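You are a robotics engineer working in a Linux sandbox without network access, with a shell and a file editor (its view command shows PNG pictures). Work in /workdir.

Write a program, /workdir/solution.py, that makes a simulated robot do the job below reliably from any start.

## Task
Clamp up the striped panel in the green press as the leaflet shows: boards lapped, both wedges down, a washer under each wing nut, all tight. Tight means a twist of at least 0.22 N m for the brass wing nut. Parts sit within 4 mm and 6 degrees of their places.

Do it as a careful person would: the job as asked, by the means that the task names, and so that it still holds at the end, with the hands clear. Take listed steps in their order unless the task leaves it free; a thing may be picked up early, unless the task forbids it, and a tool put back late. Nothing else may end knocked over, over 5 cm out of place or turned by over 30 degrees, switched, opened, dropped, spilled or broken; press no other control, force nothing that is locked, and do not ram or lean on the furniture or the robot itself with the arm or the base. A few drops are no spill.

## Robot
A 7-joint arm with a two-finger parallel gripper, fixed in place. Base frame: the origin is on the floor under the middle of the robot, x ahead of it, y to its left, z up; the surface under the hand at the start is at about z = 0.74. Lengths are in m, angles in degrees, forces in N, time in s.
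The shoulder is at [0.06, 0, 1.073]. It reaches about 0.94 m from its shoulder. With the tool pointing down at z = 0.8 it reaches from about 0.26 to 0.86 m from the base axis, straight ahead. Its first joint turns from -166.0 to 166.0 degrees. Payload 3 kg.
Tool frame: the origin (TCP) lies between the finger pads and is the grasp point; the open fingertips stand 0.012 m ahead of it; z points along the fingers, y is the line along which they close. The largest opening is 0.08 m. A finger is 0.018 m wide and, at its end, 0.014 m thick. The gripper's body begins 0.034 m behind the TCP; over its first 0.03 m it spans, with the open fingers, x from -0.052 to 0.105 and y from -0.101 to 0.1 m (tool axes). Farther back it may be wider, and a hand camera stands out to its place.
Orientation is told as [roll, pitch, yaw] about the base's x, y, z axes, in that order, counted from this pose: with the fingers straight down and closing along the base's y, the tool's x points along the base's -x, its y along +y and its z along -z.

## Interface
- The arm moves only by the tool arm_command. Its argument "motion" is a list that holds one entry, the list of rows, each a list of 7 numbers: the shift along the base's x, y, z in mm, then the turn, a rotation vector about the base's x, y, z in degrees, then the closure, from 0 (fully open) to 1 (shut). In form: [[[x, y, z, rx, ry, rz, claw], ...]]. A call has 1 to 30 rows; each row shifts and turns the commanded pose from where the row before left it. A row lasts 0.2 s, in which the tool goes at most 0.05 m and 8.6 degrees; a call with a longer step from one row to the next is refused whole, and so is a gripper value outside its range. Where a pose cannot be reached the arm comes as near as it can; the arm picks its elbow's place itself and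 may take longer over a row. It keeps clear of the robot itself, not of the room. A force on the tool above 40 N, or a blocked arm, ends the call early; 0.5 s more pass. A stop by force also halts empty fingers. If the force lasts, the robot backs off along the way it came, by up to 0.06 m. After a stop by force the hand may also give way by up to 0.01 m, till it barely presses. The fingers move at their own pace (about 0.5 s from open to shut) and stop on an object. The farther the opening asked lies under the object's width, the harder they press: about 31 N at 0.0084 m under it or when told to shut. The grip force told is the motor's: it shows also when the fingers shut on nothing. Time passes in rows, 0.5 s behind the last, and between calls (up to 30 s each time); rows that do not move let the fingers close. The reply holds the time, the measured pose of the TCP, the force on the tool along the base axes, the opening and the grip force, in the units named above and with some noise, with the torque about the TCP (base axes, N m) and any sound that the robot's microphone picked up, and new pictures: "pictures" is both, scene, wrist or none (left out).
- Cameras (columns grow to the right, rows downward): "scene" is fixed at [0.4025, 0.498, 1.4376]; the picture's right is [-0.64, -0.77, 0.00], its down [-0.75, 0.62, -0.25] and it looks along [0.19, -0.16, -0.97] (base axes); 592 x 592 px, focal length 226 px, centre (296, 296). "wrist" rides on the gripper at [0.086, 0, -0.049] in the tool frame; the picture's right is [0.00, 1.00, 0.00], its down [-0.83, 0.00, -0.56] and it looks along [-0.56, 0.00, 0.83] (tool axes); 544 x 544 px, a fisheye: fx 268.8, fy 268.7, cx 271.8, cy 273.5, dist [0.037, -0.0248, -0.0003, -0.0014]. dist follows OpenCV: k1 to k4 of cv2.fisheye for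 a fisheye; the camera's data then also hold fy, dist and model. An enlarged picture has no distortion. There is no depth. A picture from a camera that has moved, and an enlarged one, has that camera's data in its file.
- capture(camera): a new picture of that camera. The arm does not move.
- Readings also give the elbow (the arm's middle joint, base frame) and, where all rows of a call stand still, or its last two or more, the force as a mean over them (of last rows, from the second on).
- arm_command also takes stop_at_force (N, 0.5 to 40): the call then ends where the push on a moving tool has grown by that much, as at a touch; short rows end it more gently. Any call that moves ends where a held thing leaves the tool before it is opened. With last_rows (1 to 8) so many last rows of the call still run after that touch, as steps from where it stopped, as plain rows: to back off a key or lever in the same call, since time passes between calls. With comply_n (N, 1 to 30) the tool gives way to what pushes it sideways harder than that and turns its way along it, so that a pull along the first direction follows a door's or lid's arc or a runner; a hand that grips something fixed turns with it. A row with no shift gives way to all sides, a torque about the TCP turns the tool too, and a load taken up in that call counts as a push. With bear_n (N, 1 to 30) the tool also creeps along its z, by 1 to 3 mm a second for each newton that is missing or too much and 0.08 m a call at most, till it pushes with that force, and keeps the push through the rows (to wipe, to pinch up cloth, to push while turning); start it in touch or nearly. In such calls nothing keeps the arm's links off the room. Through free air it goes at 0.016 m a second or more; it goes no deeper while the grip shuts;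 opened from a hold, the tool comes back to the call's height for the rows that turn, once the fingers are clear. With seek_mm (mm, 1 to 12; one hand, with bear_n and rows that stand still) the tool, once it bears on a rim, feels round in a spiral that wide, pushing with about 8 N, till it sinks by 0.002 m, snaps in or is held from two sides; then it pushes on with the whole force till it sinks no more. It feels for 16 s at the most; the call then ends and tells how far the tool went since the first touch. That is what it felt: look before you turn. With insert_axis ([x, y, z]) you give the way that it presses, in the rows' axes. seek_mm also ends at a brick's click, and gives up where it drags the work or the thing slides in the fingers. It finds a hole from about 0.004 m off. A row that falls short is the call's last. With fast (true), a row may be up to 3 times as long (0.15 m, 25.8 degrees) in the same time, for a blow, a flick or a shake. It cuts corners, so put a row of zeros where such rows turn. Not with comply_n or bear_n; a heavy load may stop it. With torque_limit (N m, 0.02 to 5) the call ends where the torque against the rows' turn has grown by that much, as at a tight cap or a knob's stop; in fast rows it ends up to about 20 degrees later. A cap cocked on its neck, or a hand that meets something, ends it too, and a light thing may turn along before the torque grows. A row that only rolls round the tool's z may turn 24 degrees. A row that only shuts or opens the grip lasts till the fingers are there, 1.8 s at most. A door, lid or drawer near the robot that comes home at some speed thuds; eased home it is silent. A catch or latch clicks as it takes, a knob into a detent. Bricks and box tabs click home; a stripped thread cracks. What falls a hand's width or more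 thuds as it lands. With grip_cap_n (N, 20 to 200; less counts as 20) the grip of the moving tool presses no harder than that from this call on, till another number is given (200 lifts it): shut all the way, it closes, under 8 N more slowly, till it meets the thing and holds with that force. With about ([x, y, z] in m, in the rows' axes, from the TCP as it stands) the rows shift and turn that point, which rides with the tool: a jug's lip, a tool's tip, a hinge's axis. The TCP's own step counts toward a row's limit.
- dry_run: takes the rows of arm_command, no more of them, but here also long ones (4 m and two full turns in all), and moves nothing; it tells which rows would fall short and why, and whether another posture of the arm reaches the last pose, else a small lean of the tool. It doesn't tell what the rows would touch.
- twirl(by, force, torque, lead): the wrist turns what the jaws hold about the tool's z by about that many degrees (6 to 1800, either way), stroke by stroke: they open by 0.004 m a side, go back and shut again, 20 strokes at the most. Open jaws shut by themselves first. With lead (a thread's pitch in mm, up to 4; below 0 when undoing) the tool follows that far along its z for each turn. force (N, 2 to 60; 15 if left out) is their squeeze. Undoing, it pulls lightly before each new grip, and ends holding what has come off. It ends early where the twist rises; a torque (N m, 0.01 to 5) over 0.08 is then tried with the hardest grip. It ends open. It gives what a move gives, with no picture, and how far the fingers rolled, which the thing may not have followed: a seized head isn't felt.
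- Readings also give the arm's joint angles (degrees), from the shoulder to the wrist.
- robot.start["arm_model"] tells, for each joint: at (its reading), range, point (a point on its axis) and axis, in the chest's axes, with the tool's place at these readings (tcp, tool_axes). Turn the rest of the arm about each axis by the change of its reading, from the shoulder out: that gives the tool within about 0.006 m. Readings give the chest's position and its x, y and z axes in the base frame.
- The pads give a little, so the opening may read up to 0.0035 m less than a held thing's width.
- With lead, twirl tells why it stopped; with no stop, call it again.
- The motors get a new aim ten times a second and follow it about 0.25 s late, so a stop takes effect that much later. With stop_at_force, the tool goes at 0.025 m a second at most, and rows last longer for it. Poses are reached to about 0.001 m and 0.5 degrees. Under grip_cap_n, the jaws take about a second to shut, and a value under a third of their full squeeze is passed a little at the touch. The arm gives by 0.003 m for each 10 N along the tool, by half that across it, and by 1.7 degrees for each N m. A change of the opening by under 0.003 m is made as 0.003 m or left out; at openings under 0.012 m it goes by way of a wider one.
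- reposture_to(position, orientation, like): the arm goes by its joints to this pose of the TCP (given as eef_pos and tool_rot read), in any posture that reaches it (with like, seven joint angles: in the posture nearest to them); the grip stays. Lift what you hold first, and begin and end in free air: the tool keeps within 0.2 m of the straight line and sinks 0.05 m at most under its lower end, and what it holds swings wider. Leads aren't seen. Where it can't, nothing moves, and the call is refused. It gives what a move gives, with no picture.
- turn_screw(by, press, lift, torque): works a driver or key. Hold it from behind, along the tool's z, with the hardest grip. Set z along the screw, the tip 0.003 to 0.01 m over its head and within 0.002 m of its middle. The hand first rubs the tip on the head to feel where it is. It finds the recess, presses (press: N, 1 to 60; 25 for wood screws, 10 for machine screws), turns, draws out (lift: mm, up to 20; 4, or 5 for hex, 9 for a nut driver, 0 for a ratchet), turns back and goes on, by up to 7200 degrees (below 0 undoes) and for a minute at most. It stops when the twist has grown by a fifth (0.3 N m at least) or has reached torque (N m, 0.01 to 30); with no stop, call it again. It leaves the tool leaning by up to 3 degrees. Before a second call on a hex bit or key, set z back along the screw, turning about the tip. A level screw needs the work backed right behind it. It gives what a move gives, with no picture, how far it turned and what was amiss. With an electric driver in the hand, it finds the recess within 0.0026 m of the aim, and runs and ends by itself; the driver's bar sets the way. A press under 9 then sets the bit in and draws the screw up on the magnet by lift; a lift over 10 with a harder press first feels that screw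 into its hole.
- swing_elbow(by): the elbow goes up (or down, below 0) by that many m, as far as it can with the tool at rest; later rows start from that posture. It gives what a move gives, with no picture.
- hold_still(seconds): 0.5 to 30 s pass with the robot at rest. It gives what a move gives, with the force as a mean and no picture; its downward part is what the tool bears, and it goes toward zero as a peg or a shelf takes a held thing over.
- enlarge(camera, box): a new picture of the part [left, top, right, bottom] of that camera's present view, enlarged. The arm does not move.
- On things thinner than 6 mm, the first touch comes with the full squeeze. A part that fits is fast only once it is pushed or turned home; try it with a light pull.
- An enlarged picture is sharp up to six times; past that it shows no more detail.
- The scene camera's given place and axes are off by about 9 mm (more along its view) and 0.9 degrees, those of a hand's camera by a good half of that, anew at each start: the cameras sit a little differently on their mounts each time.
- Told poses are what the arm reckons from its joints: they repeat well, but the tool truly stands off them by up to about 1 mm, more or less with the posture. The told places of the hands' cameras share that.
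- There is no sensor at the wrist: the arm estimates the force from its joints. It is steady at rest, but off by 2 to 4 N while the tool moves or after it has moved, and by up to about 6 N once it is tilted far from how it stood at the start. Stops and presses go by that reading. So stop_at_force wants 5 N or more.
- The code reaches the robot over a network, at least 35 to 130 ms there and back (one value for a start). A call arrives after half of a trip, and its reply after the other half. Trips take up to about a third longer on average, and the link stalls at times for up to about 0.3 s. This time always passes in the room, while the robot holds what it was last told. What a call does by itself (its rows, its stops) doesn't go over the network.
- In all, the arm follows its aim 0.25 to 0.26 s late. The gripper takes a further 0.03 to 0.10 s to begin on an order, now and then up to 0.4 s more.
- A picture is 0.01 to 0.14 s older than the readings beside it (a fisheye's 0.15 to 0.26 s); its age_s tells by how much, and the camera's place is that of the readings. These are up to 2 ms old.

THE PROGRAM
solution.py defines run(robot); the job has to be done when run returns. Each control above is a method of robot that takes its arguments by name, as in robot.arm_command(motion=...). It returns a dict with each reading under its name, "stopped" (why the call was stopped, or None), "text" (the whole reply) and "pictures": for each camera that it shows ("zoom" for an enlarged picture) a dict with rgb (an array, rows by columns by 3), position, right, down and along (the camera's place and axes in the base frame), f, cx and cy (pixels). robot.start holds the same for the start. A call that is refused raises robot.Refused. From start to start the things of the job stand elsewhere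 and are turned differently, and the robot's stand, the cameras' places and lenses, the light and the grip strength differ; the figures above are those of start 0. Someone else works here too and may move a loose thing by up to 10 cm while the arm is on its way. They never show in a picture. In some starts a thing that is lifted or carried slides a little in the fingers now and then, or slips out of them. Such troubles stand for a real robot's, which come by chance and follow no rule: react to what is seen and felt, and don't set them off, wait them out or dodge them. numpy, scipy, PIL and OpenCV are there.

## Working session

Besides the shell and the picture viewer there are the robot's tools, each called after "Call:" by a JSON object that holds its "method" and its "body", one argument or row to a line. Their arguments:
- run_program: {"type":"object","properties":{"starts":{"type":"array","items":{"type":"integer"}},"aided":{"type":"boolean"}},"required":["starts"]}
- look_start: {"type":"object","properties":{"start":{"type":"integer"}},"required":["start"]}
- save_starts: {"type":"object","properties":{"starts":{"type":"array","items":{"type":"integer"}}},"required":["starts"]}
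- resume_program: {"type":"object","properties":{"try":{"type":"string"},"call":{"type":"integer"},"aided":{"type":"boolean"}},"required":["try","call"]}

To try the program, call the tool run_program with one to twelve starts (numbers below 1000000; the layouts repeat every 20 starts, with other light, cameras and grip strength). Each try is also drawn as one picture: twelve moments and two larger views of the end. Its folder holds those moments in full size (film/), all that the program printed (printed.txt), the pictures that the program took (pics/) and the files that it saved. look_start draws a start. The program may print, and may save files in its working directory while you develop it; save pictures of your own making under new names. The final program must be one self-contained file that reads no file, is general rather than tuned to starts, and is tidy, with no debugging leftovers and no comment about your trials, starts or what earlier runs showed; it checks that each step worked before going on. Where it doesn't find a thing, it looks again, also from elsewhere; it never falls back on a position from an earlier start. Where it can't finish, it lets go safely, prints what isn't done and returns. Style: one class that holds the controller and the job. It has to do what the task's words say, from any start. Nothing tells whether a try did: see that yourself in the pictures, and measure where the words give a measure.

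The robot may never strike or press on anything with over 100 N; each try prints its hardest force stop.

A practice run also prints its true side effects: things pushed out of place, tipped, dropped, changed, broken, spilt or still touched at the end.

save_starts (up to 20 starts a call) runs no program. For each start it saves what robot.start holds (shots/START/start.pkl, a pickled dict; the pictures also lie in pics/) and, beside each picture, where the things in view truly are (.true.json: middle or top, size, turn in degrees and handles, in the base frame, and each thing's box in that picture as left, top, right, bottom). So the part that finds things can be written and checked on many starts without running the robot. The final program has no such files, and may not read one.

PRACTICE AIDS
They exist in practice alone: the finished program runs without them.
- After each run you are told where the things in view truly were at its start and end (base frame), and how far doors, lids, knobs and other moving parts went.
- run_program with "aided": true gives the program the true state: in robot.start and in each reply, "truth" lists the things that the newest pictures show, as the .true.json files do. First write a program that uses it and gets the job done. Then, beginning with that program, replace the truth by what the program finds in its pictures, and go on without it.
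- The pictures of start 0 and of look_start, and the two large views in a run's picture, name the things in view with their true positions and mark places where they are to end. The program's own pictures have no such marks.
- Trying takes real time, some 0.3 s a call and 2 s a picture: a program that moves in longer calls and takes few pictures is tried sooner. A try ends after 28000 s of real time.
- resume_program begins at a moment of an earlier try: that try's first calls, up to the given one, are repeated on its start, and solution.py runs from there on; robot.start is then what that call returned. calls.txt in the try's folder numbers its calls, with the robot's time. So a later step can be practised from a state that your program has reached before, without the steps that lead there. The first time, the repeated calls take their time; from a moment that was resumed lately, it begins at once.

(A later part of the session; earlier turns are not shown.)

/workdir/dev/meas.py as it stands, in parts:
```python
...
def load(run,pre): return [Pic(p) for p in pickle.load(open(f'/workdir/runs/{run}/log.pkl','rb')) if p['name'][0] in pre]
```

```bash
cd /workdir && awk '/== call 1039/{f=1} f' runs/029_start34/out.txt | grep -v "arm_command stopped" | cut -c1-150 | sed -n 24,90p
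```

```text
    [1227] nut gap -0.65 yaw off 13 sup 0.65 0.81 washer z 48.53
    [1261] twist False [132.61  55.41  67.1 ] [179.9  -0.1 -73.6] [-0.6  0.1  0.9] Tz 0.24 open 18.0
    [1264] nut gap -0.37 yaw off 13 sup 0.64 0.90 washer z 47.79
    [1298] twist False [132.49  55.32  67.  ] [-180.     0.   -76.2] [-0.2  0.3 -0.1] Tz 0.24 open 18.0
    [1301] nut gap -0.54 yaw off 12 sup 0.67 0.85 washer z 48.38
    [1322] twist True [132.45  55.03  66.1 ] [179.9   0.1 -77.9] [-1.9  1.7  1.5] Tz 0.57 open 18.0
    [1325] nut gap -0.55 yaw off 13 sup 0.69 0.84 washer z 48.37
    [1329] nut gap -0.33 yaw off 0 sup 0.82 0.90 washer z 48.57
    [1363] twist False [131.74 -56.78  66.03] [179.9  -0.    7.6] [ 0.8 -0.6  1.3] Tz 0.24 open 18.0
    [1366] nut gap -0.38 yaw off 12 sup 0.74 0.93 washer z 48.38
    [1400] twist False [131.51 -56.95  66.33] [179.8  -0.1   3.3] [-0.8  0.6  0.6] Tz 0.30 open 18.0
    [1403] nut gap -0.42 yaw off 13 sup 0.76 0.95 washer z 48.51
    [1437] twist False [131.71 -56.27  66.03] [179.8  -0.    0.4] [ 1.  -2.   1.6] Tz 0.40 open 18.4
    [1440] nut gap -0.50 yaw off 13 sup 0.77 0.92 washer z 48.53
    [1474] twist False [131.3  -56.32  65.73] [179.8  -0.1  -2.3] [-0.5 -0.2  1.6] Tz 0.30 open 18.4
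    [1477] nut gap -0.45 yaw off 13 sup 0.78 0.94 washer z 48.21
    [1511] twist False [131.5  -56.34  66.03] [179.8  -0.   -4.4] [-0.6 -0.2  0.6] Tz 0.18 open 18.4
    [1514] nut gap -0.44 yaw off 13 sup 0.78 0.96 washer z 48.24
    [1548] twist False [131.33 -56.82  65.93] [179.8  -0.1  -6.2] [-1.4  0.7  1.8] Tz 0.14 open 18.0
    [1551] nut gap -0.48 yaw off 13 sup 0.79 0.95 washer z 48.20
    [1585] twist False [131.16 -57.31  65.93] [179.8  -0.1  -9.4] [-0.6 -0.4  0.8] Tz 0.18 open 18.4
    [1588] nut gap -0.44 yaw off 14 sup 0.79 0.96 washer z 48.13
    [1594] twist True [131.29 -56.41  65.83] [179.7  -0.   -9.8] [-1.6  0.4  1.5] Tz 0.55 open 18.4
    [1597] nut gap -0.45 yaw off 14 sup 0.74 0.96 washer z 48.16
    [1601] nut gap -0.13 yaw off 0 sup 0.77 0.94 washer z 47.57
    [1635] twist False [-131.95   58.     65.93] [179.9  -0.1 -62.3] [-1.9  0.6  1.6] Tz 0.07 open 18.0
    [1638] nut gap -0.17 yaw off 12 sup 0.73 0.86 washer z 48.06
    [1672] twist False [-132.48   57.16   66.93] [179.9   0.  -81.8] [-2.2 -1.6  0.7] Tz 0.16 open 18.0
    [1675] nut gap -0.10 yaw off 12 sup 0.75 0.90 washer z 47.82
    [1709] twist False [-132.35   57.35   67.03] [-179.9   -0.2   88.8] [-1.1  1.1  0.6] Tz 0.13 open 18.0
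    [1712] nut gap 0.10 yaw off 13 sup 0.75 0.95 washer z 47.14
    [1746] twist False [-132.43   57.46   66.93] [-179.7   -0.6   84. ] [-0.8  0.2  1.6] Tz 0.14 open 18.0
    [1749] nut gap 0.08 yaw off 12 sup 0.77 0.97 washer z 47.31
    [1783] twist False [-132.21   57.63   66.93] [-179.8   -0.3   80. ] [-0.5  1.9  0.5] Tz 0.26 open 18.0
    [1786] nut gap -2.02 yaw off 14 sup 0.68 0.19 washer z 48.79
    [1820] twist False [-131.99   57.7    64.63] [180.    0.1  76.9] [-1.2 -0.7  0.3] Tz 0.36 open 18.4
    [1823] nut gap 0.02 yaw off 14 sup 0.72 0.97 washer z 47.18
    [1857] twist False [-132.     57.7    66.83] [-179.9   -0.4   75.3] [-1.7  1.2  1.9] Tz 0.21 open 18.0
    [1860] nut gap -2.12 yaw off 13 sup 0.67 0.18 washer z 48.66
    [1894] twist False [-131.87   57.88   64.63] [179.9   0.2  71.8] [-0.8  0.1  1.3] Tz 0.14 open 18.4
    [1897] nut gap 0.07 yaw off 13 sup 0.73 0.97 washer z 47.16
Stopped because a nut does not come tight. Not done: the wing nuts.
== call 1901 t=2343 cpu=70 real=9036 end
```

```bash
cd /workdir && ls runs | tr '\n' ' '; grep -l twirl runs/*/calls.txt; cat runs/029_start34/printed.txt | cut -c1-300; ls runs/029_start34; nproc; free -g
```

```text
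002_start0 003_start0 004_start0 005_start1 005_start10 005_start11 005_start12 005_start2 005_start3 005_start4 005_start5 005_start6 005_start7 005_start8 005_start9 007_start0 008_start0 009_start0 009_start1 009_start2 009_start3 010_start10 010_start12 010_start13 010_start15 010_start16 010_start17 010_start4 010_start5 010_start6 010_start7 010_start8 010_start9 011_start0 012_start0 013_start11 013_start12 013_start14 013_start18 013_start19 013_start5 014_start0 014_start6 015_start0 016_start0 017_start0 018_start0 019_start0 020_start0 021_start0 022_start0 023_start0 024_start0 025_start0 026_start0 027_start0 027_start14 028_start21 028_start22 028_start23 028_start24 028_start25 028_start26 028_start27 028_start28 028_start29 028_start30 029_start23 029_start29 029_start31 029_start34 029_start38 029_start40 failed tries 1 | Stopped because a nut does not come tight. Not done: the wing nuts. | == call 1901 t=2343 cpu=70 real=9036 end
calls.txt
ck_1039.pkl
ck_154.pkl
ck_1901.pkl
ck_200.pkl
ck_225.pkl
ck_251.pkl
ck_272.pkl
ck_299.pkl
ck_324.pkl
ck_349.pkl
ck_382.pkl
ck_406.pkl
ck_446.pkl
ck_483.pkl
ck_530.pkl
ck_551.pkl
ck_576.pkl
ck_601.pkl
ck_626.pkl
ck_729.pkl
ck_829.pkl
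ck_928.pkl
film
film.png
log.pkl
out.txt
pics
printed.txt
solution.py
2
               total        used        free      shared  buff/cache   available
Mem:               3           0           3           0           0           3
Swap:              0           0           0
```

```bash
cd /workdir && grep -n -B9 -A8 "A try" runs/029_start23/out.txt | cut -c1-200; tail -12 runs/029_start23/out.txt | cut -c1-200; grep "^==" runs/029_start34/out.txt | cut -c1-60 | tr '\n' ';'
```

```text
155-  [500] in hand [-0.29 -0.01  0.31] [-0.11 -0.35 -0.  ] sup [0.67 0.67 0.67 0.67 0.67 0.67] open 22.6 
156-    [508] insert  [132.11 -56.17  61.35] [179.8  -0.1 -90. ] [ 3.3 -1.   1.5] Tz 0.27 open 22.6
157-     press moved [0.02 0.29] sup 0.67
158-  [511] placed washer [132.36 -57.13  48.52] [ 0.1 -0.1 90. ] sup 0.75 
159-== call 511 t=711 cpu=39 real=1189 washer
160-  plan washer [435.    11.66  -1.98] [ 0.1  0.1 83.3] grip [ 0.   0.  10.8] [180.   0. 165.] slack 5.0 drop 2.5 risk 1.4 cost 1.9 to [-132.    56.    48.4] [  0.   0. 105.] cpu 0.7
161-  plan washer [439.12 129.97  -1.9 ] [ 0.1  0.2 83.6] grip [ 0.   0.  10.8] [180.   0. 165.] slack 5.0 drop 2.5 risk 1.4 cost 1.9 to [-132.    56.    48.4] [  0.   0. 105.] cpu 0.7
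162-  [514] again [ 0.51  0.22 -0.25] rot 0.2 sup 0.82
163-   [518] arm_command stopped: stopped in row 4: the held thing left the tool; the commanded pose is  [0.6522, -0.3056, 0.7825] [0.7, -0.5, -0.6] [0.18, -0.23, 0.03] 0.0
164:A try with the washer failed: the washer did not come up.
165-     press moved [0.72 0.09] sup 0.76
166-[529] washer20 washer  [438.07 129.74  -2.15] [ 0.   0.2 84.6] sup 0.90  cpu 0.4 
167-  plan washer [434.27  11.67  -1.98] [ 0.1  0.1 83.3] grip [ 0.   0.  10.8] [180.   0. 165.] slack 5.0 drop 2.5 risk 1.4 cost 1.9 to [-132.    56.    48.4] [  0.   0. 105.] cpu 0.7
168-  plan washer [438.07 129.74  -2.15] [ 0.   0.2 84.6] grip [ 0.   0.  10.8] [180.   0. 180.] slack 5.0 drop 2.5 risk 1.6 cost 2.1 to [-132.    56.    48.4] [ 0.  0. 90.] cpu 0.6
169-  [532] again [ 0.57  0.04 -0.16] rot 0.1 sup 0.85
170-     press moved [-0.4   0.42] sup 0.76
171-     press moved [-0.16 -0.01] sup 0.84
172-  [543] in hand [ 0.08 -0.07  0.25] [-0.02  0.31  0.  ] sup [0.56 0.56 0.56 0.56 0.55 0.56] open 21.1 
--
201-    [662] nut gap 1.39 yaw off 0 sup 0.72 0.78 washer z 48.01
202-    [669] nut gap 0.78 yaw off 0 sup 0.74 0.75 washer z 47.29
203-    [676] nut gap 0.65 yaw off 1 sup 0.66 0.73 washer z 47.04
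204-    [683] nut gap 0.20 yaw off 0 sup 0.76 0.77 washer z 47.63
205-== call 683 t=943 cpu=47 real=1881 nut
206-  plan nut [ 431.37 -106.14   -6.42] [ -0.2   0.  178.4] grip [ 0.   0.  10.5] [180.   0. 180.] slack 3.2 drop 0.0 risk 0.2 cost 0.6 to [132.  -56.   63.1] [   0.    0. -150.] cpu 0.1
207-  [688] again [ 1.07 -0.56 -0.04] rot 0.8 sup 0.71
208-   [693] arm_command stopped: stopped in row 9: the held thing left the tool; the commanded pose is  [0.428, -0.1409, 0.8686] [0.8, -0.5, 0.2] [0.21, -0.06, -0.06] 0.0
209-   [693] extra: {'heard': 'thud'}
210:A try with the nut failed: the arm was stopped on its way: stopped in row 9: the held thing left the tool; the commanded pose is now the measured one.
211-     press moved [ 1.05 -1.13] sup 0.72
212-Traceback (most recent call last):
213-  File "solution.py", line 2020, in quietly
214-    try: job()
215-         ~~~^^
216-  File "solution.py", line 1916, in work
217-    steps[0][1]()
218-    ~~~~~~~~~~~^^
    self.find_again(part)
    ~~~~~~~~~~~~~~~^^^^^^
  File "solution.py", line 1334, in find_again
    found = self.examine(name, pose((*part.pose[:2, 3], level + 0.01), turn(UP, heading(along))))
  File "solution.py", line 1946, in f
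    if after: after(self,r,b,_tm.process_time()-t,*a,**k)
              ~~~~~^^^^^^^^^^^^^^^^^^^^^^^^^^^^^^^^^^^^^^
  File "solution.py", line 1965, in _ex
    n=dict(_N); p=n.pop('part'); p=r or p; NOTES.append(dict(n,name=name,tag=self.tag,kind=p.kind,pose=p.pose,support=p.support,walnut=p.walnut))
                                                                                                                                       ^^^^^^^^
AttributeError: 'types.SimpleNamespace' object has no attribute 'walnut'
== call 704 t=977 cpu=50 real=1935 end
== call 154 t=227 cpu=21 real=303 stock {};== call 200 t=291 cpu=25 real=404 caul;== call 225 t=326 cpu=28 real=462 caul;== call 251 t=361 cpu=28 real=513 first board;== call 272 t=392 cpu=29 real=557 lapped board;== call 299 t=426 cpu=30 real=608 lapped board;== call 324 t=457 cpu=31 real=664 lapped board;== call 349 t=488 cpu=32 real=719 lapped board;== call 382 t=535 cpu=33 real=793 last board;== call 406 t=567 cpu=33 real=862 wedge;== call 446 t=628 cpu=34 real=984 wedge;== call 483 t=682 cpu=35 real=1084 caul;== call 530 t=754 cpu=39 real=1203 caul;== call 551 t=782 cpu=40 real=1255 washer;== call 576 t=811 cpu=41 real=1327 washer;== call 601 t=843 cpu=42 real=1397 washer;== call 626 t=878 cpu=43 real=1470 washer;== call 729 t=1014 cpu=46 real=1983 nut;== call 829 t=1157 cpu=50 real=2570 nut;== call 928 t=1294 cpu=53 real=3166 nut;== call 1039 t=1453 cpu=58 real=3678 nut;== call 1901 t=2343 cpu=70 real=9036 end;
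```

```bash
cd /workdir && cat runs/029_start31/out.txt | cut -c1-200; grep -h -E "in hand|placed|wedge|close_panel" runs/029_start34/out.txt | grep -v plan| cut -c1-140
```

```text
press [433.25 280.78 759.  ] [ -0.1   0.  -81.7] 0.85
leaflet [('[117.49 185.53 -17.96] [ 0.3  0.3 89.9]', np.float64(0.97))]
[35] caul0 caul  [300.92 -19.42  -3.58] [-1.1  0.  86.5] sup 0.85  cpu 0.5 
Stopped because a viewpoint is out of reach. Not done: finding the press and the parts, the lower cauls, the boards, the wedges, the upper cauls, the washers, the wing nuts.
== call 42 t=64 cpu=5 real=88 end
[100] wedge10 wedge  [-239.61 -152.28   14.95] [-0.1  0.2 93.5] sup 0.96  cpu 0.5 
[106] wedge11 wedge  [-224.02 -103.32   14.98] [   0.2   -0.  -148.1] sup 0.96  cpu 0.6 
  [189] in hand [0.35 0.01 0.98] [ 0.01 -0.57  0.06] sup [0.73 0.75 0.83 0.82 0.81 0.22] open 21.6 SLID
  [200] placed caul [-0.44 55.84  8.77] [-0.   0.2 -0.2] sup 0.92 
  [214] in hand [0.31 0.04 0.69] [ 0.01 -0.59  0.02] sup [0.74 0.75 0.8  0.77 0.76 0.23] open 21.6 SLID
  [225] placed caul [ -0.38 -56.13   8.97] [-0.   0.2 -0.1] sup 0.89 
  [240] in hand [-0.01  0.03  0.63] [-0.04 -0.17  0.2 ] sup [0.59 0.57 0.57 0.36 0.37 0.58] open 28.8 
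  [251] placed first board [-82.4    0.81  23.31] [0.  0.1 0.3] sup 0.77 
  [267] in hand [-0.75 -0.08 -0.16] [ 0.02  0.58 -0.09] sup [0.59 0.59 0.27 0.59 0.37 0.27] open 28.8 
  [272] placed lapped board [-51.56  -0.17  23.37] [ 0.4  0.1 -0.2] sup 0.80 
  [288] in hand [-0.13 -0.08  0.23] [-0.02 -0.07  0.02] sup [0.58 0.56 0.56 0.25 0.25 0.34] open 28.8 
  [299] placed lapped board [-21.21   0.09  23.48] [0.3 0.  0.1] sup 0.58 
  [313] in hand [-0.44 -0.05  0.  ] [0.05 0.49 0.13] sup [0.58 0.55 0.3  0.55 0.35 0.18] open 28.8 
  [324] placed lapped board [ 9.6  -0.34 23.25] [ 0.4 -0.  -0.5] sup 0.76 
  [338] in hand [-0.41 -0.1   0.45] [-0.05  0.34 -0.09] sup [0.57 0.55 0.55 0.21 0.23 0.31] open 28.8 
  [349] placed lapped board [39.9  -0.03 23.36] [ 0.3 -0.  -0.1] sup 0.56 
  [355] placed lapped board [35.83 -0.99 23.46] [-0.5 -0.1 -0.2] sup 0.50 
    [355] close_panel True [ 36.24 -10.    85.01] [179.9   0.  -90.2] [-2.   0.3 -0.2] Tz 0.07 open 0.0
  [371] in hand [0.67 0.02 0.61] [-0.01 -1.01 -0.01] sup [0.66 0.64 0.64 0.37 0.46 0.64] open 34.8 
  [382] placed last board [66.65  0.06 23.38] [0.3 0.1 0. ] sup 0.87 
  [396] in hand [-0.16  0.01  1.42] [-0.13 -0.27  0.02] sup [0.61 0.76 0.76 0.76 0.77 0.44] open 21.6 SLID
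== call 406 t=567 cpu=33 real=862 wedge
  wedge True [97.4  22.   26.71] [-0.  0. -0.]
  [426] in hand [-0.29  0.    1.16] [-0.19 -0.02 -0.  ] sup [0.63 0.83 0.83 0.78 0.79 0.79] open 25.2 SLID
  [442] in hand [-0.14 -0.06  0.94] [-0.04  0.61 -0.06] sup [0.82 0.83 0.8  0.83 0.79 0.79] open 25.2 
== call 446 t=628 cpu=34 real=984 wedge
  wedge True [ 97.4 -22.   26.5] [0. 0. 0.]
  wedge True [97.4 22.  26.5] [-0.  0. -0.]
  wedge True [ 97.4 -22.   26.5] [0. 0. 0.]
  [472] in hand [-0.3   0.03  0.54] [ 0.01 -0.2   0.09] sup [0.72 0.73 0.79 0.79 0.79 0.24] open 21.6 SLID
  [483] placed caul [-0.01 56.02 38.7 ] [0.  0.1 0.1] sup 0.90 
  [494] in hand [0.16 0.   0.41] [-0.01 -0.28  0.04] sup [0.71 0.72 0.72 0.72 0.72 0.24] open 21.6 
  [519] in hand [-0.1   0.02  1.33] [ 0.13 -0.51 -0.24] sup [0.87 0.9  0.86 0.89 0.89 0.85] open 21.2 SLID
  [530] placed caul [ -0.22 -55.81  38.53] [   0.    -0.  -179.9] sup 0.89 
  [544] in hand [-0.22 -0.03 -0.15] [-0.1  0.2  0. ] sup [0.75 0.75 0.28 0.25 0.24 0.24] open 21.2 
  [551] placed washer [131.65  55.7   48.36] [ -0.1   0.  105. ] sup 0.82 
  [565] in hand [ 0.32 -0.01  0.48] [0.06 0.12 0.  ] sup [0.68 0.68 0.68 0.68 0.67 0.68] open 21.2 
  [576] placed washer [131.67 -55.77  48.47] [  0.   -0.1 105. ] sup 0.79 
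  [590] in hand [-0.16 -0.06 -0.09] [-0.01  0.1  -0.  ] sup [0.66 0.66 0.66 0.66 0.66 0.66] open 22.8 
  [601] placed washer [-132.12   55.27   48.38] [  0.1   0.1 165. ] sup 0.58 
  [615] in hand [-0.27 -0.05 -0.26] [-0.05  0.35 -0.  ] sup [0.76 0.76 0.76 0.76 0.76 0.76] open 22.8 
  [626] placed washer [-131.89  -55.27   48.23] [-0.   0.2 90. ] sup 0.75 
  [640] in hand [ 0.92 -0.07 -0.23] [-0.05  0.19  0.06] sup [0.69 0.69 0.69 0.69 0.69 0.69] open 18.0 
  [746] in hand [-0.53 -0.07  0.88] [0.04 0.31 0.07] sup [0.79 0.78 0.78 0.79 0.79 0.78] open 17.2 
  [843] in hand [ 1.06 -0.08  0.19] [-0.03  0.1   0.05] sup [0.76 0.76 0.76 0.77 0.76 0.77] open 16.8 
  [941] in hand [0.25 0.01 0.53] [ 0.06  0.93 -0.02] sup [0.71 0.73 0.73 0.73 0.73 0.74] open 39.2 
  [964] in hand [-0.33 -0.07 -0.38] [0.01 0.99 0.11] sup [0.77 0.75 0.75 0.76 0.76 0.77] open 17.2 
```

```bash
cd /workdir && cut -c1-130 runs/026_start0/printed.txt | tail -60; grep -h -i "mean" runs/0[01]*/printed.txt | head -3 | cut -c1-600
```

```text
nut0 nut  [ 485.31 -187.03  752.85] [  0.36   0.01 -87.46] sup 0.79   cpu 1.6 
  plan nut [ 485.31 -187.03  752.85] grip [ 0.  0. 11.] [180.   0.  -0.] slack 5.0 drop 0.0 cost 1.6 cpu 0.2
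  again [-0.09 -0.22 -0.03] rot 0.0 sup 0.69
== call 685 t=1146 cpu=3 hover2
down [-131.63   56.88   73.47] yaw 169.9 [2.54 0.2  1.2 ] Tz 0.050 op 18.1
nut [-131.94   56.64   62.9 ] [   0.02    0.07 -107.06] 0.72 washer [-132.07   56.93   48.36] [-0.03 -0.07 83.11] 0.88
nut [-132.25   56.89   60.75] [  -0.01    0.06 -107.13] 0.72 washer [-132.45   57.23   48.07] [-0.03 -0.07 83.11] 0.89
nut [-132.12   56.37   59.15] [   0.03    0.07 -104.95] 0.75 washer [-132.39   56.69   48.5 ] [-0.03 -0.07 83.11] 0.93
nut [-132.37   57.23   57.48] [   0.      0.07 -111.41] 0.41 washer [-132.47   57.49   47.7 ] [-0.04 -0.08 83.11] 0.79
nut [-132.22   57.24   56.89] [   0.      0.07 -109.91] 0.35 washer [-132.34   57.5    47.78] [-0.04 -0.08 83.11] 0.81
nut [-132.42   57.23   56.26] [   0.01    0.07 -109.71] 0.34 washer [-132.52   57.49   47.81] [-0.04 -0.08 83.11] 0.81
== call 735 t=1270 cpu=4 both near
shut [-132.49   57.3    65.67] yaw 169.5 [ 1.27 -1.16 -0.4 ] Tz 0.030 op 17.0
0.03 -0.14 -0.05 0.02 0.05 -0.08 0.07 0.04 -0.05 0.01 0.04 -0.02 -0.06 -0.06 -0.07 -0.04 -0.01 0.08 0.00 -0.05 0.02 0.11 -0.03 0.0
turned [-132.24   57.67   65.07] yaw -10.4 [ 2.78 -0.34  1.6 ] Tz -0.130 op 17.0
nut [-132.34   57.19   55.63] [   0.01    0.07 -109.92] 0.32 washer [-132.42   57.44   47.87] [-0.04 -0.08 83.11] 0.85
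shut [-132.4    57.18   66.87] yaw 169.9 [ 0.2  -0.02 -0.2 ] Tz -0.090 op 17.0
-0.01 -0.02 0.00 -0.09 0.03 0.02 -0.11 -0.18 -0.06 -0.06 -0.05 0.00 -0.05 0.01 0.03 0.08 -0.05 -0.01 0.07 0.00 -0.06 0.10 0.14 0.1
turned [-132.36   57.48   66.47] yaw 19.1 [2.64 0.18 0.8 ] Tz 0.610 op 18.1
== call 825 t=1348 cpu=4 tight
mean force: [1.08, 0.06, 1.14]
mean force: [1.1, 0.05, 1.14]
mean force: [1.09, 0.05, 1.13]
```

```bash
cd /workdir && cut -c1-130 runs/025_start0/printed.txt | tail -32; python3 -c "
import pickle
d=pickle.load(open('runs/029_start34/ck_1039.pkl','rb'));print(d['reading']['text'])"
```

```text
-0.02 -0.06 -0.10 0.07 -0.06 -0.08 -0.09 -0.04 0.00 -0.12 0.02 -0.14 0.07 -0.13 -0.06 -0.06 -0.02 -0.09 
turned [132.52  57.22  66.14] yaw -34.0 [ 0.86  0.41 -4.2 ] Tz -0.090 op 18.1
nut [132.27  57.12  56.06] [  -0.01    0.07 -127.34] 0.76
shut [132.44  57.44  65.14] yaw 145.8 [ 0.5  -0.06  1.5 ] Tz -0.060 op 18.1
-0.04 -0.06 -0.16 -0.04 -0.16 0.01 0.01 -0.04 -0.05 -0.04 -0.08 -0.02 0.03 -0.07 0.05 -0.02 -0.17 0.04 
turned [132.28  56.95  64.94] yaw -33.9 [ 1.   -0.02 -0.2 ] Tz 0.040 op 18.1
nut [132.36  57.08  55.5 ] [  -0.01    0.07 -126.54] 0.76
shut [132.73  57.3   65.84] yaw 146.1 [ 0.93 -0.62  0.6 ] Tz -0.100 op 18.1
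-0.08 0.10 -0.03 0.03 -0.08 0.00 -0.11 -0.02 -0.08 0.00 0.00 -0.01 0.04 -0.11 -0.10 0.02 0.04 0.00 
turned [132.11  57.17  65.14] yaw -33.9 [-2.55 -1.1   0.2 ] Tz 0.000 op 18.1
nut [132.26  57.18  54.67] [  -0.02    0.06 -126.86] 0.66
shut [132.49  57.03  64.24] yaw 146.1 [ 0.69 -0.08  0.3 ] Tz -0.170 op 18.1
0.00 -0.03 -0.06 -0.02 -0.01 0.02 -0.02 0.04 -0.08 0.02 0.01 -0.06 0.04 -0.08 -0.10 -0.10 -0.02 -0.03 
turned [132.62  57.22  63.74] yaw -34.0 [ 0.42 -0.66  0.6 ] Tz -0.030 op 18.1
nut [132.48  56.96  54.28] [  -0.01    0.06 -125.23] 0.75
shut [132.55  57.52  64.74] yaw 146.0 [0.56 0.43 2.  ] Tz -0.050 op 18.1
-0.07 0.03 -0.13 -0.19 0.04 -0.05 -0.04 -0.09 0.12 0.00 0.00 -0.06 -0.08 -0.15 -0.05 -0.02 -0.05 0.04 
turned [132.28  56.95  64.04] yaw -34.0 [-0.99 -0.69  2.3 ] Tz 0.040 op 18.1
nut [132.25  57.15  53.55] [  -0.      0.08 -124.18] 0.73
shut [132.65  57.51  63.24] yaw 146.2 [ 1.12  0.07 -0.4 ] Tz -0.010 op 18.1
-0.10 -0.06 0.03 -0.12 -0.15 0.00 -0.04 0.03 -0.04 -0.03 0.07 -0.05 -0.07 -0.13 -0.08 0.06 -0.08 -0.15 
turned [132.32  57.25  62.84] yaw -33.6 [ 0.64  1.13 -0.1 ] Tz -0.150 op 17.8
nut [132.22  57.3   52.92] [  -0.01    0.06 -124.88] 0.62
shut [132.34  57.45  63.24] yaw 146.2 [ 1.35  0.34 -0.9 ] Tz -0.070 op 17.8
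-0.13 -0.02 -0.01 -0.08 0.05 -0.07 0.02 -0.03 -0.01 0.08 -0.08 -0.07 -0.09 0.07 -0.10 -0.08 -0.08 -0.07 
turned [132.22  57.26  63.04] yaw -33.7 [ 0.26 -2.04 -3.7 ] Tz -0.070 op 17.6
nut [132.2   56.96  52.28] [  -0.03    0.08 -132.61] 0.37
shut [132.23  57.36  61.64] yaw 146.2 [ 0.84 -0.51  1.7 ] Tz -0.020 op 17.6
-0.04 -0.02 0.02 0.03 -0.06 0.02 0.08 -0.03 -0.07 -0.04 -0.01 -0.06 -0.08 0.09 -0.09 0.16 0.16 1.57 
turned [132.26  57.56  61.34] yaw -31.0 [3.85 1.04 0.7 ] Tz 1.570 op 20.4
== call 863 t=1350 cpu=3 tight
more [132.29  57.86  61.34] yaw -33.7 [2.65 1.09 0.1 ] Tz 1.660 op 22.1
time_s: 1452.6
eef_pos: [0.3903, 0.3221, 0.8297]
tool_rot: [0.2, -0.1, 19.0]
force: [-0.2, 0.4, -0.3]
mean force: [-0.19, 0.42, -0.3]
ft_torque: [-0.17, -0.03, 0.09]
gripper_width: 0.05
gripper_force: 0.0
joint angles: [82.1, 16.6, -34.2, 144.0, 23.6, 23.8, 8.3]
elbow: [0.1269, 0.148, 1.3561]
joints allow a turn about the tool's z of: [140.0, -280.0]
chest position: [-0.0002, 0.0, 1.073]
chest axes: [[1.0, 0.0, 0.0], [0.0, 1.0, 0.0], [0.0, 0.0, 1.0]]
```

```bash
cd /workdir && tail -4 runs/026_start0/printed.txt | cut -c1-900; tail -25 runs/026_start0/solution.py | cut -c1-220; grep -h "Tz" runs/029_start{23,34}/out.txt | grep -E "insert|close_p" | sed 's/.*Tz//' | awk '{printf "%s ",$1}'
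```

```text
shut [-132.4    57.18   66.87] yaw 169.9 [ 0.2  -0.02 -0.2 ] Tz -0.090 op 17.0
-0.01 -0.02 0.00 -0.09 0.03 0.02 -0.11 -0.18 -0.06 -0.06 -0.05 0.00 -0.05 0.01 0.03 0.08 -0.05 -0.01 0.07 0.00 -0.06 0.10 0.14 0.13 0.07 0.04 0.15 0.04 0.20 0.22 0.30 0.17 0.30 0.22 0.33 0.45 0.38 0.61 
turned [-132.36   57.48   66.47] yaw 19.1 [2.64 0.18 0.8 ] Tz 0.610 op 18.1
== call 825 t=1348 cpu=4 tight
        plan=s.plan_for_press(part,P@pose(np.array([x,y,67.5])*MM),(0,),0.02); s.pick(part,plan)
        yaw=heading(apply(P,STUDS[2]))+135; y+=1
        at=lambda z,yaw: pose(apply(P,np.array([x,y,z])*MM),tool_axes(yaw))
        up=(inverse(part.in_hand))[2,3]/MM
        s.travel(at(75+up,yaw),rest=2); checkpoint(s,'hover2')
        s.move(at(61.5+up,yaw),stride=1.5,rest=2); st('down')
        z=63.1
        for k in range(14):
            s.command([[0,0,-0.07,0,0,-20]]*9); z-=0.625
            s.set_opening(0.05); s.move(at(z+13,yaw),at(z+9.5,yaw),rest=2)
            if k%3==0 or z<58: z=see(x,y,z,yaw)[2]
            if z<56.8: break
            s.set_opening(0)
        checkpoint(s,'both near')
        done=False
        for k in range(4):
            s.set_opening(0); st('shut')
            for i in range(45):
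                s.command([[0,0,0,0,0,-4]]); T=s.reading['ft_torque'][2]; print('%.2f'%T,end=' ')
                if T>0.5: done=True; break
            print(); st('turned'); s.look(apply(s.tool, block((-25, 25), (-25, 25), (-10, 28)) * MM))
            if done: break
            z-=0.6; s.set_opening(0.05); s.move(at(z+13,yaw),at(z+9.5,yaw),rest=2); see(x,y,z,yaw)
        checkpoint(s,'tight')
    finally: save(s)
0.19 0.18 0.16 0.05 0.20 0.22 0.13 -0.11 -0.03 0.18 0.05 0.35 0.24 0.25 0.27 0.11 0.07 0.16 -0.02 -0.05 0.04 -0.03 -0.02 -0.15 -0.12 0.07 -0.01 -0.02 -0.05 -0.06 -0.21 0.05 0.04 -0.01 0.08 0.06 0.01 0.17 0.20 
```

```bash
cd /workdir && grep -B3 -A6 "left the tool;" runs/029_start34/out.txt | cut -c1-220 | head -14; grep -l "left the tool" runs/*/printed.txt runs/*/out.txt; sed -n '688,694p' runs/029_start23/calls.txt | cut -c1-200; cat src/d_find.py
```

```text
== call 154 t=227 cpu=21 real=303 stock {}
  plan caul [296.47  -6.9   -3.39] [ 0.2  0.1 90. ] grip [-42.   0.  12.] [180.   0. 180.] slack 5.0 drop 15.5 risk 0.0 cost 3.9 to [ 0.  56.   8.3] [0. 0. 0.] cpu 1.7
  [159] again [ 0.21 -0.09  0.17] rot 0.4 sup 0.94
   [164] arm_command stopped: stopped in row 4: the held thing left the tool; the commanded pose is  [0.4587, -0.101, 0.8706] [-2.4, 0.3, 1.3] [-0.12, -0.26, -0.12] 0.0
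A try with the caul failed: the arm was stopped on its way: stopped in row 4: the held thing left the tool; the commanded pose is now the measured one.
     press moved [-0.01 -0.44] sup 0.89
[175] caul20 caul  [295.89 -14.77  -3.34] [ 0.2  0.1 88.3] sup 0.88  cpu 0.5 
  plan caul [344.58  -6.71  -3.46] [-0.1  0.1 90. ] grip [-42.   0.  12.] [180.   0. 180.] slack 5.0 drop 15.5 risk 0.0 cost 3.9 to [ 0.  56.   8.3] [0. 0. 0.] cpu 1.8
  [178] again [ 0.43 -0.21  0.19] rot 0.4 sup 0.92
     press moved [0.09 0.57] sup 0.91
     press moved [-0.08 -0.21] sup 0.91
runs/029_start23/out.txt
runs/029_start34/out.txt
688 953.8 s enlarge
689 954.9 s arm_command
690 957.2 s arm_command
691 958.4 s arm_command
692 959.8 s arm_command
693 962.1 s arm_command
694 963.1 s arm_command


# ---------------------------------------------------------------- finding things

def ground_grid(centre, half, step, height):
    ticks = np.arange(-half, half, step)
    xs, ys = np.meshgrid(ticks + centre[0], ticks + centre[1])
    return np.dstack([xs, ys, np.full_like(xs, height)])


def log_colours(rgb):
    return np.log(cv2.GaussianBlur(rgb.astype(np.float32), (0, 0), 1) + 6)


def is_green(colours):
    red, green, blue = np.moveaxis(colours, -1, 0)
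    return (green - 0.7 * red - 0.3 * blue > 0.075) & (green > blue + 0.1) & (green > red - 0.05)


def green_base(pictures, centre, half):
    """The rough pose of the press's green base, its y pointing away from the robot, or None."""
    step, best, least = 4 * MM, None, 0.08
    grid = ground_grid(centre, half, step, BENCH_Z + 20 * MM)
    for picture in pictures:
        where = picture_pixels(picture, apply(inverse(camera_pose(picture)), grid))
        mask = is_green(log_colours(sample(picture["rgb"], where, 0))).astype(np.uint8)
        mask = cv2.morphologyEx(mask, cv2.MORPH_CLOSE, np.ones((7, 7), np.uint8))
        for outline in cv2.findContours(mask, cv2.RETR_EXTERNAL, cv2.CHAIN_APPROX_NONE)[0]:
            middle, sides, angle = cv2.minAreaRect(outline)
            misfit = np.abs(np.sort(sides) * step - (0.19, 0.31)).sum()
            if misfit < least:
                place = grid[0, 0] + np.r_[middle, 0] * step
                across = heading(place) + wrapped(angle + 90 * (sides[0] > sides[1]) - heading(place), 180)
                best, least = pose(place, turn(UP, across - 90)), misfit
    return best


def press_in(view, rough):
    guesses = [thing("press", rough @ pose(rotation=turn(UP, angle))) for angle in (-2, 0, 2)]
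    press = search(guesses, [view], lattice((24, 24, 0), 3), 3, others=())[0]
    fit(press, [view], reach=6, doubt=spread(8, (1, 1, 2)))
    return press


def best_supported(parts):
    return max(parts, key=lambda part: part.support)


def calibrate(rough, views, mount):
    """The press and the camera's mount that fit views of the press and the fingers."""
    press = best_supported(press_in(views[0], rough @ pose(rotation=turn(UP, angle)))
                           for angle in (0, 180))
    seen = [press_in(view, press.pose) for view in views]
    pairs = [(view.tool, inverse(view.camera) @ one.pose) for view, one in zip(views, seen)
             if one.support > 0.8 * press.support]

    def misfit(steps):
        corners = press.shape.corners[0]
        target = apply(nudged(press.pose, steps[:6]), corners)
        gaps = [apply(tool @ nudged(mount, steps[6:]) @ relative, corners) - target
                for tool, relative in pairs]
        return np.r_[np.ravel(gaps), 0.2 * steps[6:9]] / MM

    steps = least_squares(misfit, np.zeros(12), x_scale=MM, loss="soft_l1").x
    press.pose, mount = nudged(press.pose, steps[:6]), nudged(mount, steps[6:])
    for reach, with_fingers in ((3, False), (3.5, True)):
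        for view in views:
            view.camera = view.tool @ mount
        mount = nudged(mount, fit(press, views, reach=reach, doubt=spread(5, 1),
                                  mount_doubt=spread(5, 0.7), with_fingers=with_fingers))
    return press, mount


def mark_foreground(view, material, centre, known):
    """Marks what stands out from the grey bench as this material, save the hand and known parts."""
    colours = log_colours(view.rgb)
    covered = silhouette(view, hand_parts(view.tool, view.opening) + known)
    view.clear = 1 - cv2.dilate(covered, np.ones((5, 5), np.uint8)).astype(np.float32)
    span = min(0.17, np.linalg.norm(view.camera[:3, 3] - centre) * len(covered) / view.f / 2)
    where = project(view, ground_grid(centre, span, span / 40, BENCH_Z))
    bench = np.exp(sample(colours, where)[sample(view.clear * ~is_green(colours), where, 0) > 0.99])
    if len(bench) < 100:
        bench = np.full((1, 3), 130.0)
    tint = bench[:, 0] - bench[:, 2]
    bench = bench[tint <= np.percentile(tint, 45)]
    view.light = colours.mean(2)
    view.tint = colours - np.median(np.log(bench), axis=0).astype(np.float32)
    red, green, blue = np.moveaxis(view.tint, -1, 0)
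    bright = np.clip((np.exp(view.light) - np.percentile(bench.mean(1), 85) - 15) / 35, 0, 1)
    warm = np.clip((red - blue - 0.1) / 0.2, 0, 1)
    yellow = np.clip((green - blue - 1.2 * np.abs(red - green) - 0.04) / 0.2, 0, 1)
    strength = {"wood": warm + bright, "steel": bright - warm - yellow, "brass": yellow + 0.7 * (warm + bright)}
    view.foreground = (np.clip(strength[material], 0, 1) * view.clear).astype(np.float32)
    view.foreground[is_green(colours) & (red < green - 0.08)] = 0


def foreground_map(views, grid):
    """The foreground that the views agree on, at the height of a grid."""
    layers = []
    for view in views:
        where = project(view, grid)
        filled = cv2.morphologyEx(sample(view.foreground, where), cv2.MORPH_CLOSE,
                                  cv2.getStructuringElement(cv2.MORPH_ELLIPSE, (5, 5)))
        layers.append(np.where(sample(view.clear, where, 0) > 0.99, filled, 2))
    least = np.min(layers, axis=0)
    return np.where(least < 2, least, 0).astype(np.float32)


def patches(views, centre, half, height, sizes):
    """Places and headings of foreground patches of about these sizes (mm), the clearest first."""
    step = 2.0
    grid = ground_grid(centre, half, step * MM, height)
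    image = foreground_map(views, grid)
    pivot = ((len(image) - 1) / 2,) * 2
    best, headings = np.zeros_like(image), np.zeros_like(image)
    for length, width in sizes:
        cells = int(length / step), int(width / step)
        for angle in np.arange(0, 180, min(30, 450 / length)):
            matrix = cv2.getRotationMatrix2D(pivot, angle, 1)
            level = cv2.warpAffine(image, matrix, image.shape)
            inside = cv2.blur(level, (cells[0] - 1 | 1, cells[1] - 1 | 1))
            strips = cv2.blur(level, (3, cells[1] | 1)), cv2.blur(level, (cells[0] | 1, 3))
            round_about = [np.roll(strip, side * (count // 2 + 3), axis)
                           for strip, count, axis in zip(strips, cells, (1, 0)) for side in (1, -1)]
            contrast = inside - 0.5 * np.mean(round_about, axis=0) - 0.3 * np.max(round_about, axis=0)
            contrast = cv2.warpAffine(contrast, matrix, image.shape, flags=cv2.WARP_INVERSE_MAP | 1)
            headings[contrast > best] = angle
            best = np.maximum(best, contrast)
    found = []
    while best.max() > 0.25 and len(found) < 12:
        row, column = np.unravel_index(best.argmax(), best.shape)
        frame = pose(grid[row, column], turn(UP, headings[row, column]))
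        found.append(SimpleNamespace(pose=frame, score=best[row, column]))
        local = np.abs(apply(inverse(frame), grid)) / MM
        best[(local[..., 0] < 0.6 * length + 8) & (local[..., 1] < 0.6 * width + 8)] = 0
    return found


def find_mat(views, near):
    """The mat near a pose: it is a little lighter than the bench. Wood must be marked in the views."""
    step, best, mat = 2 * MM, 0.0, None
    flat = ground_grid((0, 0), 0.26, step, 0)
    size = np.ptp(SHAPES["mat"].points, axis=0)
    bare = [np.where(cv2.erode(view.clear * (view.foreground < 0.2), np.ones((5, 5))), view.light, np.nan)
            for view in views]
    for angle in np.arange(-10, 10.1, 0.5):
        frame = near @ pose(rotation=turn(UP, angle))
        lights = np.array([sample(light, project(view, apply(frame, flat)), np.nan)
                           for view, light in zip(views, bare)])
        score, shift = 0.0, np.zeros(3)
        for axis, rows in enumerate((lights, lights.transpose(0, 2, 1))):
            slopes = np.ma.masked_invalid(rows[:, 70:-70:2, 2:] - rows[:, 70:-70:2, :-2])
            rises = np.ma.median(slopes, axis=(0, 1)).filled(0) * np.minimum(slopes.count((0, 1)) / 40, 1)
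            rises += 5 * np.clip(slopes.filled(0), -0.15, 0.15).mean((0, 1))
            span = round(size[axis] / step)
            pairs = rises[:-span] - rises[span:]
            score, shift[axis] = score + pairs.max(), flat[0, pairs.argmax() + 1, 0] + size[axis] / 2
        if score > best:
            best, mat = score, thing("mat", frame @ pose(shift), support=score)
    return mat


def find_leaflet(view, near):
    """The leaflet that stands about at a pose, leaning toward its x, or None."""
    mark_foreground(view, "wood", near[:3, 3], [])
    guesses = [thing("leaflet", near @ pose(rotation=turn(UP, angle))) for angle in range(-21, 22, 3)]
    leaflet = search(guesses, [view], lattice((150, 150, 0), 7.5), 7.5)[0]
    fit(leaflet, [view], reach=12, doubt=spread((10, 10, 2), (1, 1, 3)))
    return leaflet if leaflet.support > 0.3 else None


def spins(axis, angles):
    return [turn(axis, angle) for angle in angles]


def all_attitudes(step, period):
    """Rotations about step degrees apart, for a shape that repeats after period degrees round its z."""
    attitudes = []
    for tilt in np.arange(0, 181, step):
        count = max(1, round(360 * np.sin(np.radians(tilt)) / step))
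        attitudes += [turn(UP, way) @ turn((1, 0, 0), tilt) @ turn(UP, roll)
                      for way in np.arange(count) * 360 / count for roll in np.arange(0, period, step)]
    return attitudes


def bar_attitudes(rolls, pitches, yaws=(0,)):
    """Attitudes of a bar that lies about along x."""
    return list(Rotation.from_euler("xyz", list(product(rolls, pitches, yaws)), degrees=True).as_matrix())


def family(kinds, count, least_support, material, sizes, height, attitudes, look_alikes=(np.eye(3),)):
    return SimpleNamespace(**locals())


# Sizes are those of a part's patch from above, at its height over the bench (mm). Attitudes are
# tried in sets, the likeliest first. Look-alikes are turns after which a part looks much the same.
FAMILIES = {
    "caul": family(["caul"], 4, 0.42, "wood", [(290, 22)], 18,
                   [bar_attitudes([0], [0], np.arange(-4, 4.1, 0.5)),
                    bar_attitudes(range(-75, 91, 15), range(-4, 5, 2), range(-2, 3))]),
    "board": family(["lapped board", "first board", "last board"], 6, 0.36, "wood", [(160, 34)], 18,
                    [[attitude @ spin for attitude in bar_attitudes(*ranges) for spin in spins(UP, (90, -90))]
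                     for ranges in (([0], [0], range(-6, 7)), (range(-40, 41, 10), (-4, 0, 4), (-2, 0, 2)))],
                    spins(UP, (0, 180))),
    "wedge": family(["wedge"], 2, 0.52, "wood", [(48, 22), (22, 22)], 23,
                    [spins(UP, range(0, 90, 10))
                     + [spin @ turn((0, 1, 0), 90) for spin in spins(UP, range(0, 180, 10))],
                     [attitude for attitude in all_attitudes(15, 90) if attitude[2, 2] > -0.1]],
                    [spin @ end for spin in spins(UP, (0, 90)) for end in spins((1, 0, 0), (0, 180))]),
    "washer": family(["washer"], 4, 0.5, "steel", [(22, 22)], 19,
                     [[np.eye(3)], [attitude for attitude in all_attitudes(15, 1) if attitude[2, 2] > 0.4]]),
    "nut": family(["nut"], 4, 0.42, "brass", [(34, 14), (20, 20)], 15,
                  [spins(UP, range(0, 180, 10))
                   + [spin @ turn((1, 0, 0), 120) for spin in spins(UP, range(0, 360, 10))],
                   all_attitudes(20, 180)]),
}


def resting(kind, position, attitude, level):
    """A part over a position, its lowest point on a level."""
    depth = (SHAPES[kind].points @ attitude[2]).min()
    return thing(kind, pose((*position[:2], level - depth), attitude))


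def identify(group, rough, levels, views, others):
    """The part of a family that close views show near a rough pose, resting on one of the levels."""
    step, fitted = 3, []
    shifts = np.vstack([lattice((12, 12, 0), step) + UP * (level - levels[0]) for level in levels])
    for attitudes, doubt in zip(group.attitudes, (spread((10, 10, 0.3), (0.1, 0.1, 20)), spread(10, 20))):
        guesses = [resting(kind, rough[:3, 3], rough[:3, :3] @ attitude, levels[0])
                   for kind in group.kinds for attitude in attitudes]
        leaders = []
        for guess in search(guesses, views, shifts, step):
            if len(leaders) < 3 and all(np.trace(guess.pose[:3, :3].T @ other.pose[:3, :3]) < 2.98
                                        for other in leaders):
                leaders.append(guess)
        for guess in leaders:
            fit(guess, views, others, reach=4, doubt=doubt)
        lead = best_supported(leaders)
        variants = [thing(kind, lead.pose @ pose(rotation=twist))
                    for kind in group.kinds for twist in group.look_alikes]
        for variant in variants:
            fit(variant, views, others, reach=3)
        fitted += variants
        if best_supported(fitted).support > 0.7:
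            break
    part = best_supported(fitted)
    if part.kind in ("caul", "washer") and part.pose[2, 2] < 0:
        part.pose = part.pose @ pose(rotation=turn((1, 0, 0), 180))
    return part


def relocate(part, view, others, pivot, twists, reaches, doubts):
    """Finds a part near its known pose in one view. The farther off a pose is, the better it must fit.

    It is sought turned by the twists and shifted within the reaches (mm), in the axes of the pivot.
    The two doubts are those of a part that has stayed and of one that has not. Tells whether it stayed.
    """
    axes, expected = pivot[:3, :3], inverse(pivot) @ part.pose
    guesses = [thing(part.kind, pivot @ pose(rotation=twist) @ expected) for twist in twists]
    guesses = [thing(part.kind, part.pose), thing(part.kind, part.pose),
               *search(guesses, [view], lattice(reaches, 1.5) @ axes.T, 1.5, others)[:4]]
    for index, guess in enumerate(guesses):
        fit(guess, [view], others, reach=2.5, doubt=doubts[index > 0], play=EXACT, axes=axes)
        change = inverse(pivot) @ guess.pose @ inverse(expected)
        off = np.linalg.norm(change[:3, 3]) / MM + np.degrees(Rotation.from_matrix(change[:3, :3]).magnitude())
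        guess.merit = guess.support - (index > 0) * min(0.02 + 0.005 * off, 0.12)
    best = max(guesses, key=lambda guess: guess.merit)
    part.pose, part.support = best.pose, best.support
    return best is guesses[0]


def is_walnut(board, views):
    """Walnut is redder for its brightness than pale wood."""
    face = apply(board.pose, lattice((8, 60, 0), 4) + (-3 * MM, 0, 7 * MM))
    tints = np.vstack([sample(view.tint, project(view, face)[None])[0] for view in views])
    red, green, _ = np.median(tints, axis=0)
    return red - green > 0.06 + 0.2 * max(green, 0)


def has_plain_top(board, views, others):
    """Whether a board's top runs out to its +x side, where the others have their tongue."""
    rims = [thing(kind, board.pose) for kind in ("last board", "lapped board")]
    for rim in rims:
        rim.shape = copy(rim.shape)
        rim.shape.edges = rim.shape.edges[(rim.shape.edges[:, :3:2] > (10 * MM, 5 * MM)).all(1)]
        fit(rim, views, others, reach=1, doubt=spread(0.3, 0.1))
    return rims[0].support > rims[1].support + 0.35


def overhang_evidence(board, view, side=-1):
    """Above 0 if a view shows a notch under this side of the board's near end, below 0 if solid wood."""
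    behind = apply(inverse(board.pose), view.camera[:3, 3])[1]
    middles = np.array([(side * x, np.copysign(79.5, behind), -3.3) for x in (9, 14.7)]) * MM
    spots = project(view, apply(board.pose, middles[:, None] + lattice((1.3, 0, 1.6), 0.4)))
    if abs(behind) < 0.13 or sample(view.clear, spots, 0).min() < 0.99:
        return 0.0
    inner, outer = sample(view.layers[0], spots).mean(1)
    return min(np.linalg.norm(inner - outer) - 1.3, 1.0)


def family_of(kind):
    return next(name for name, group in FAMILIES.items() if kind in group.kinds)
```

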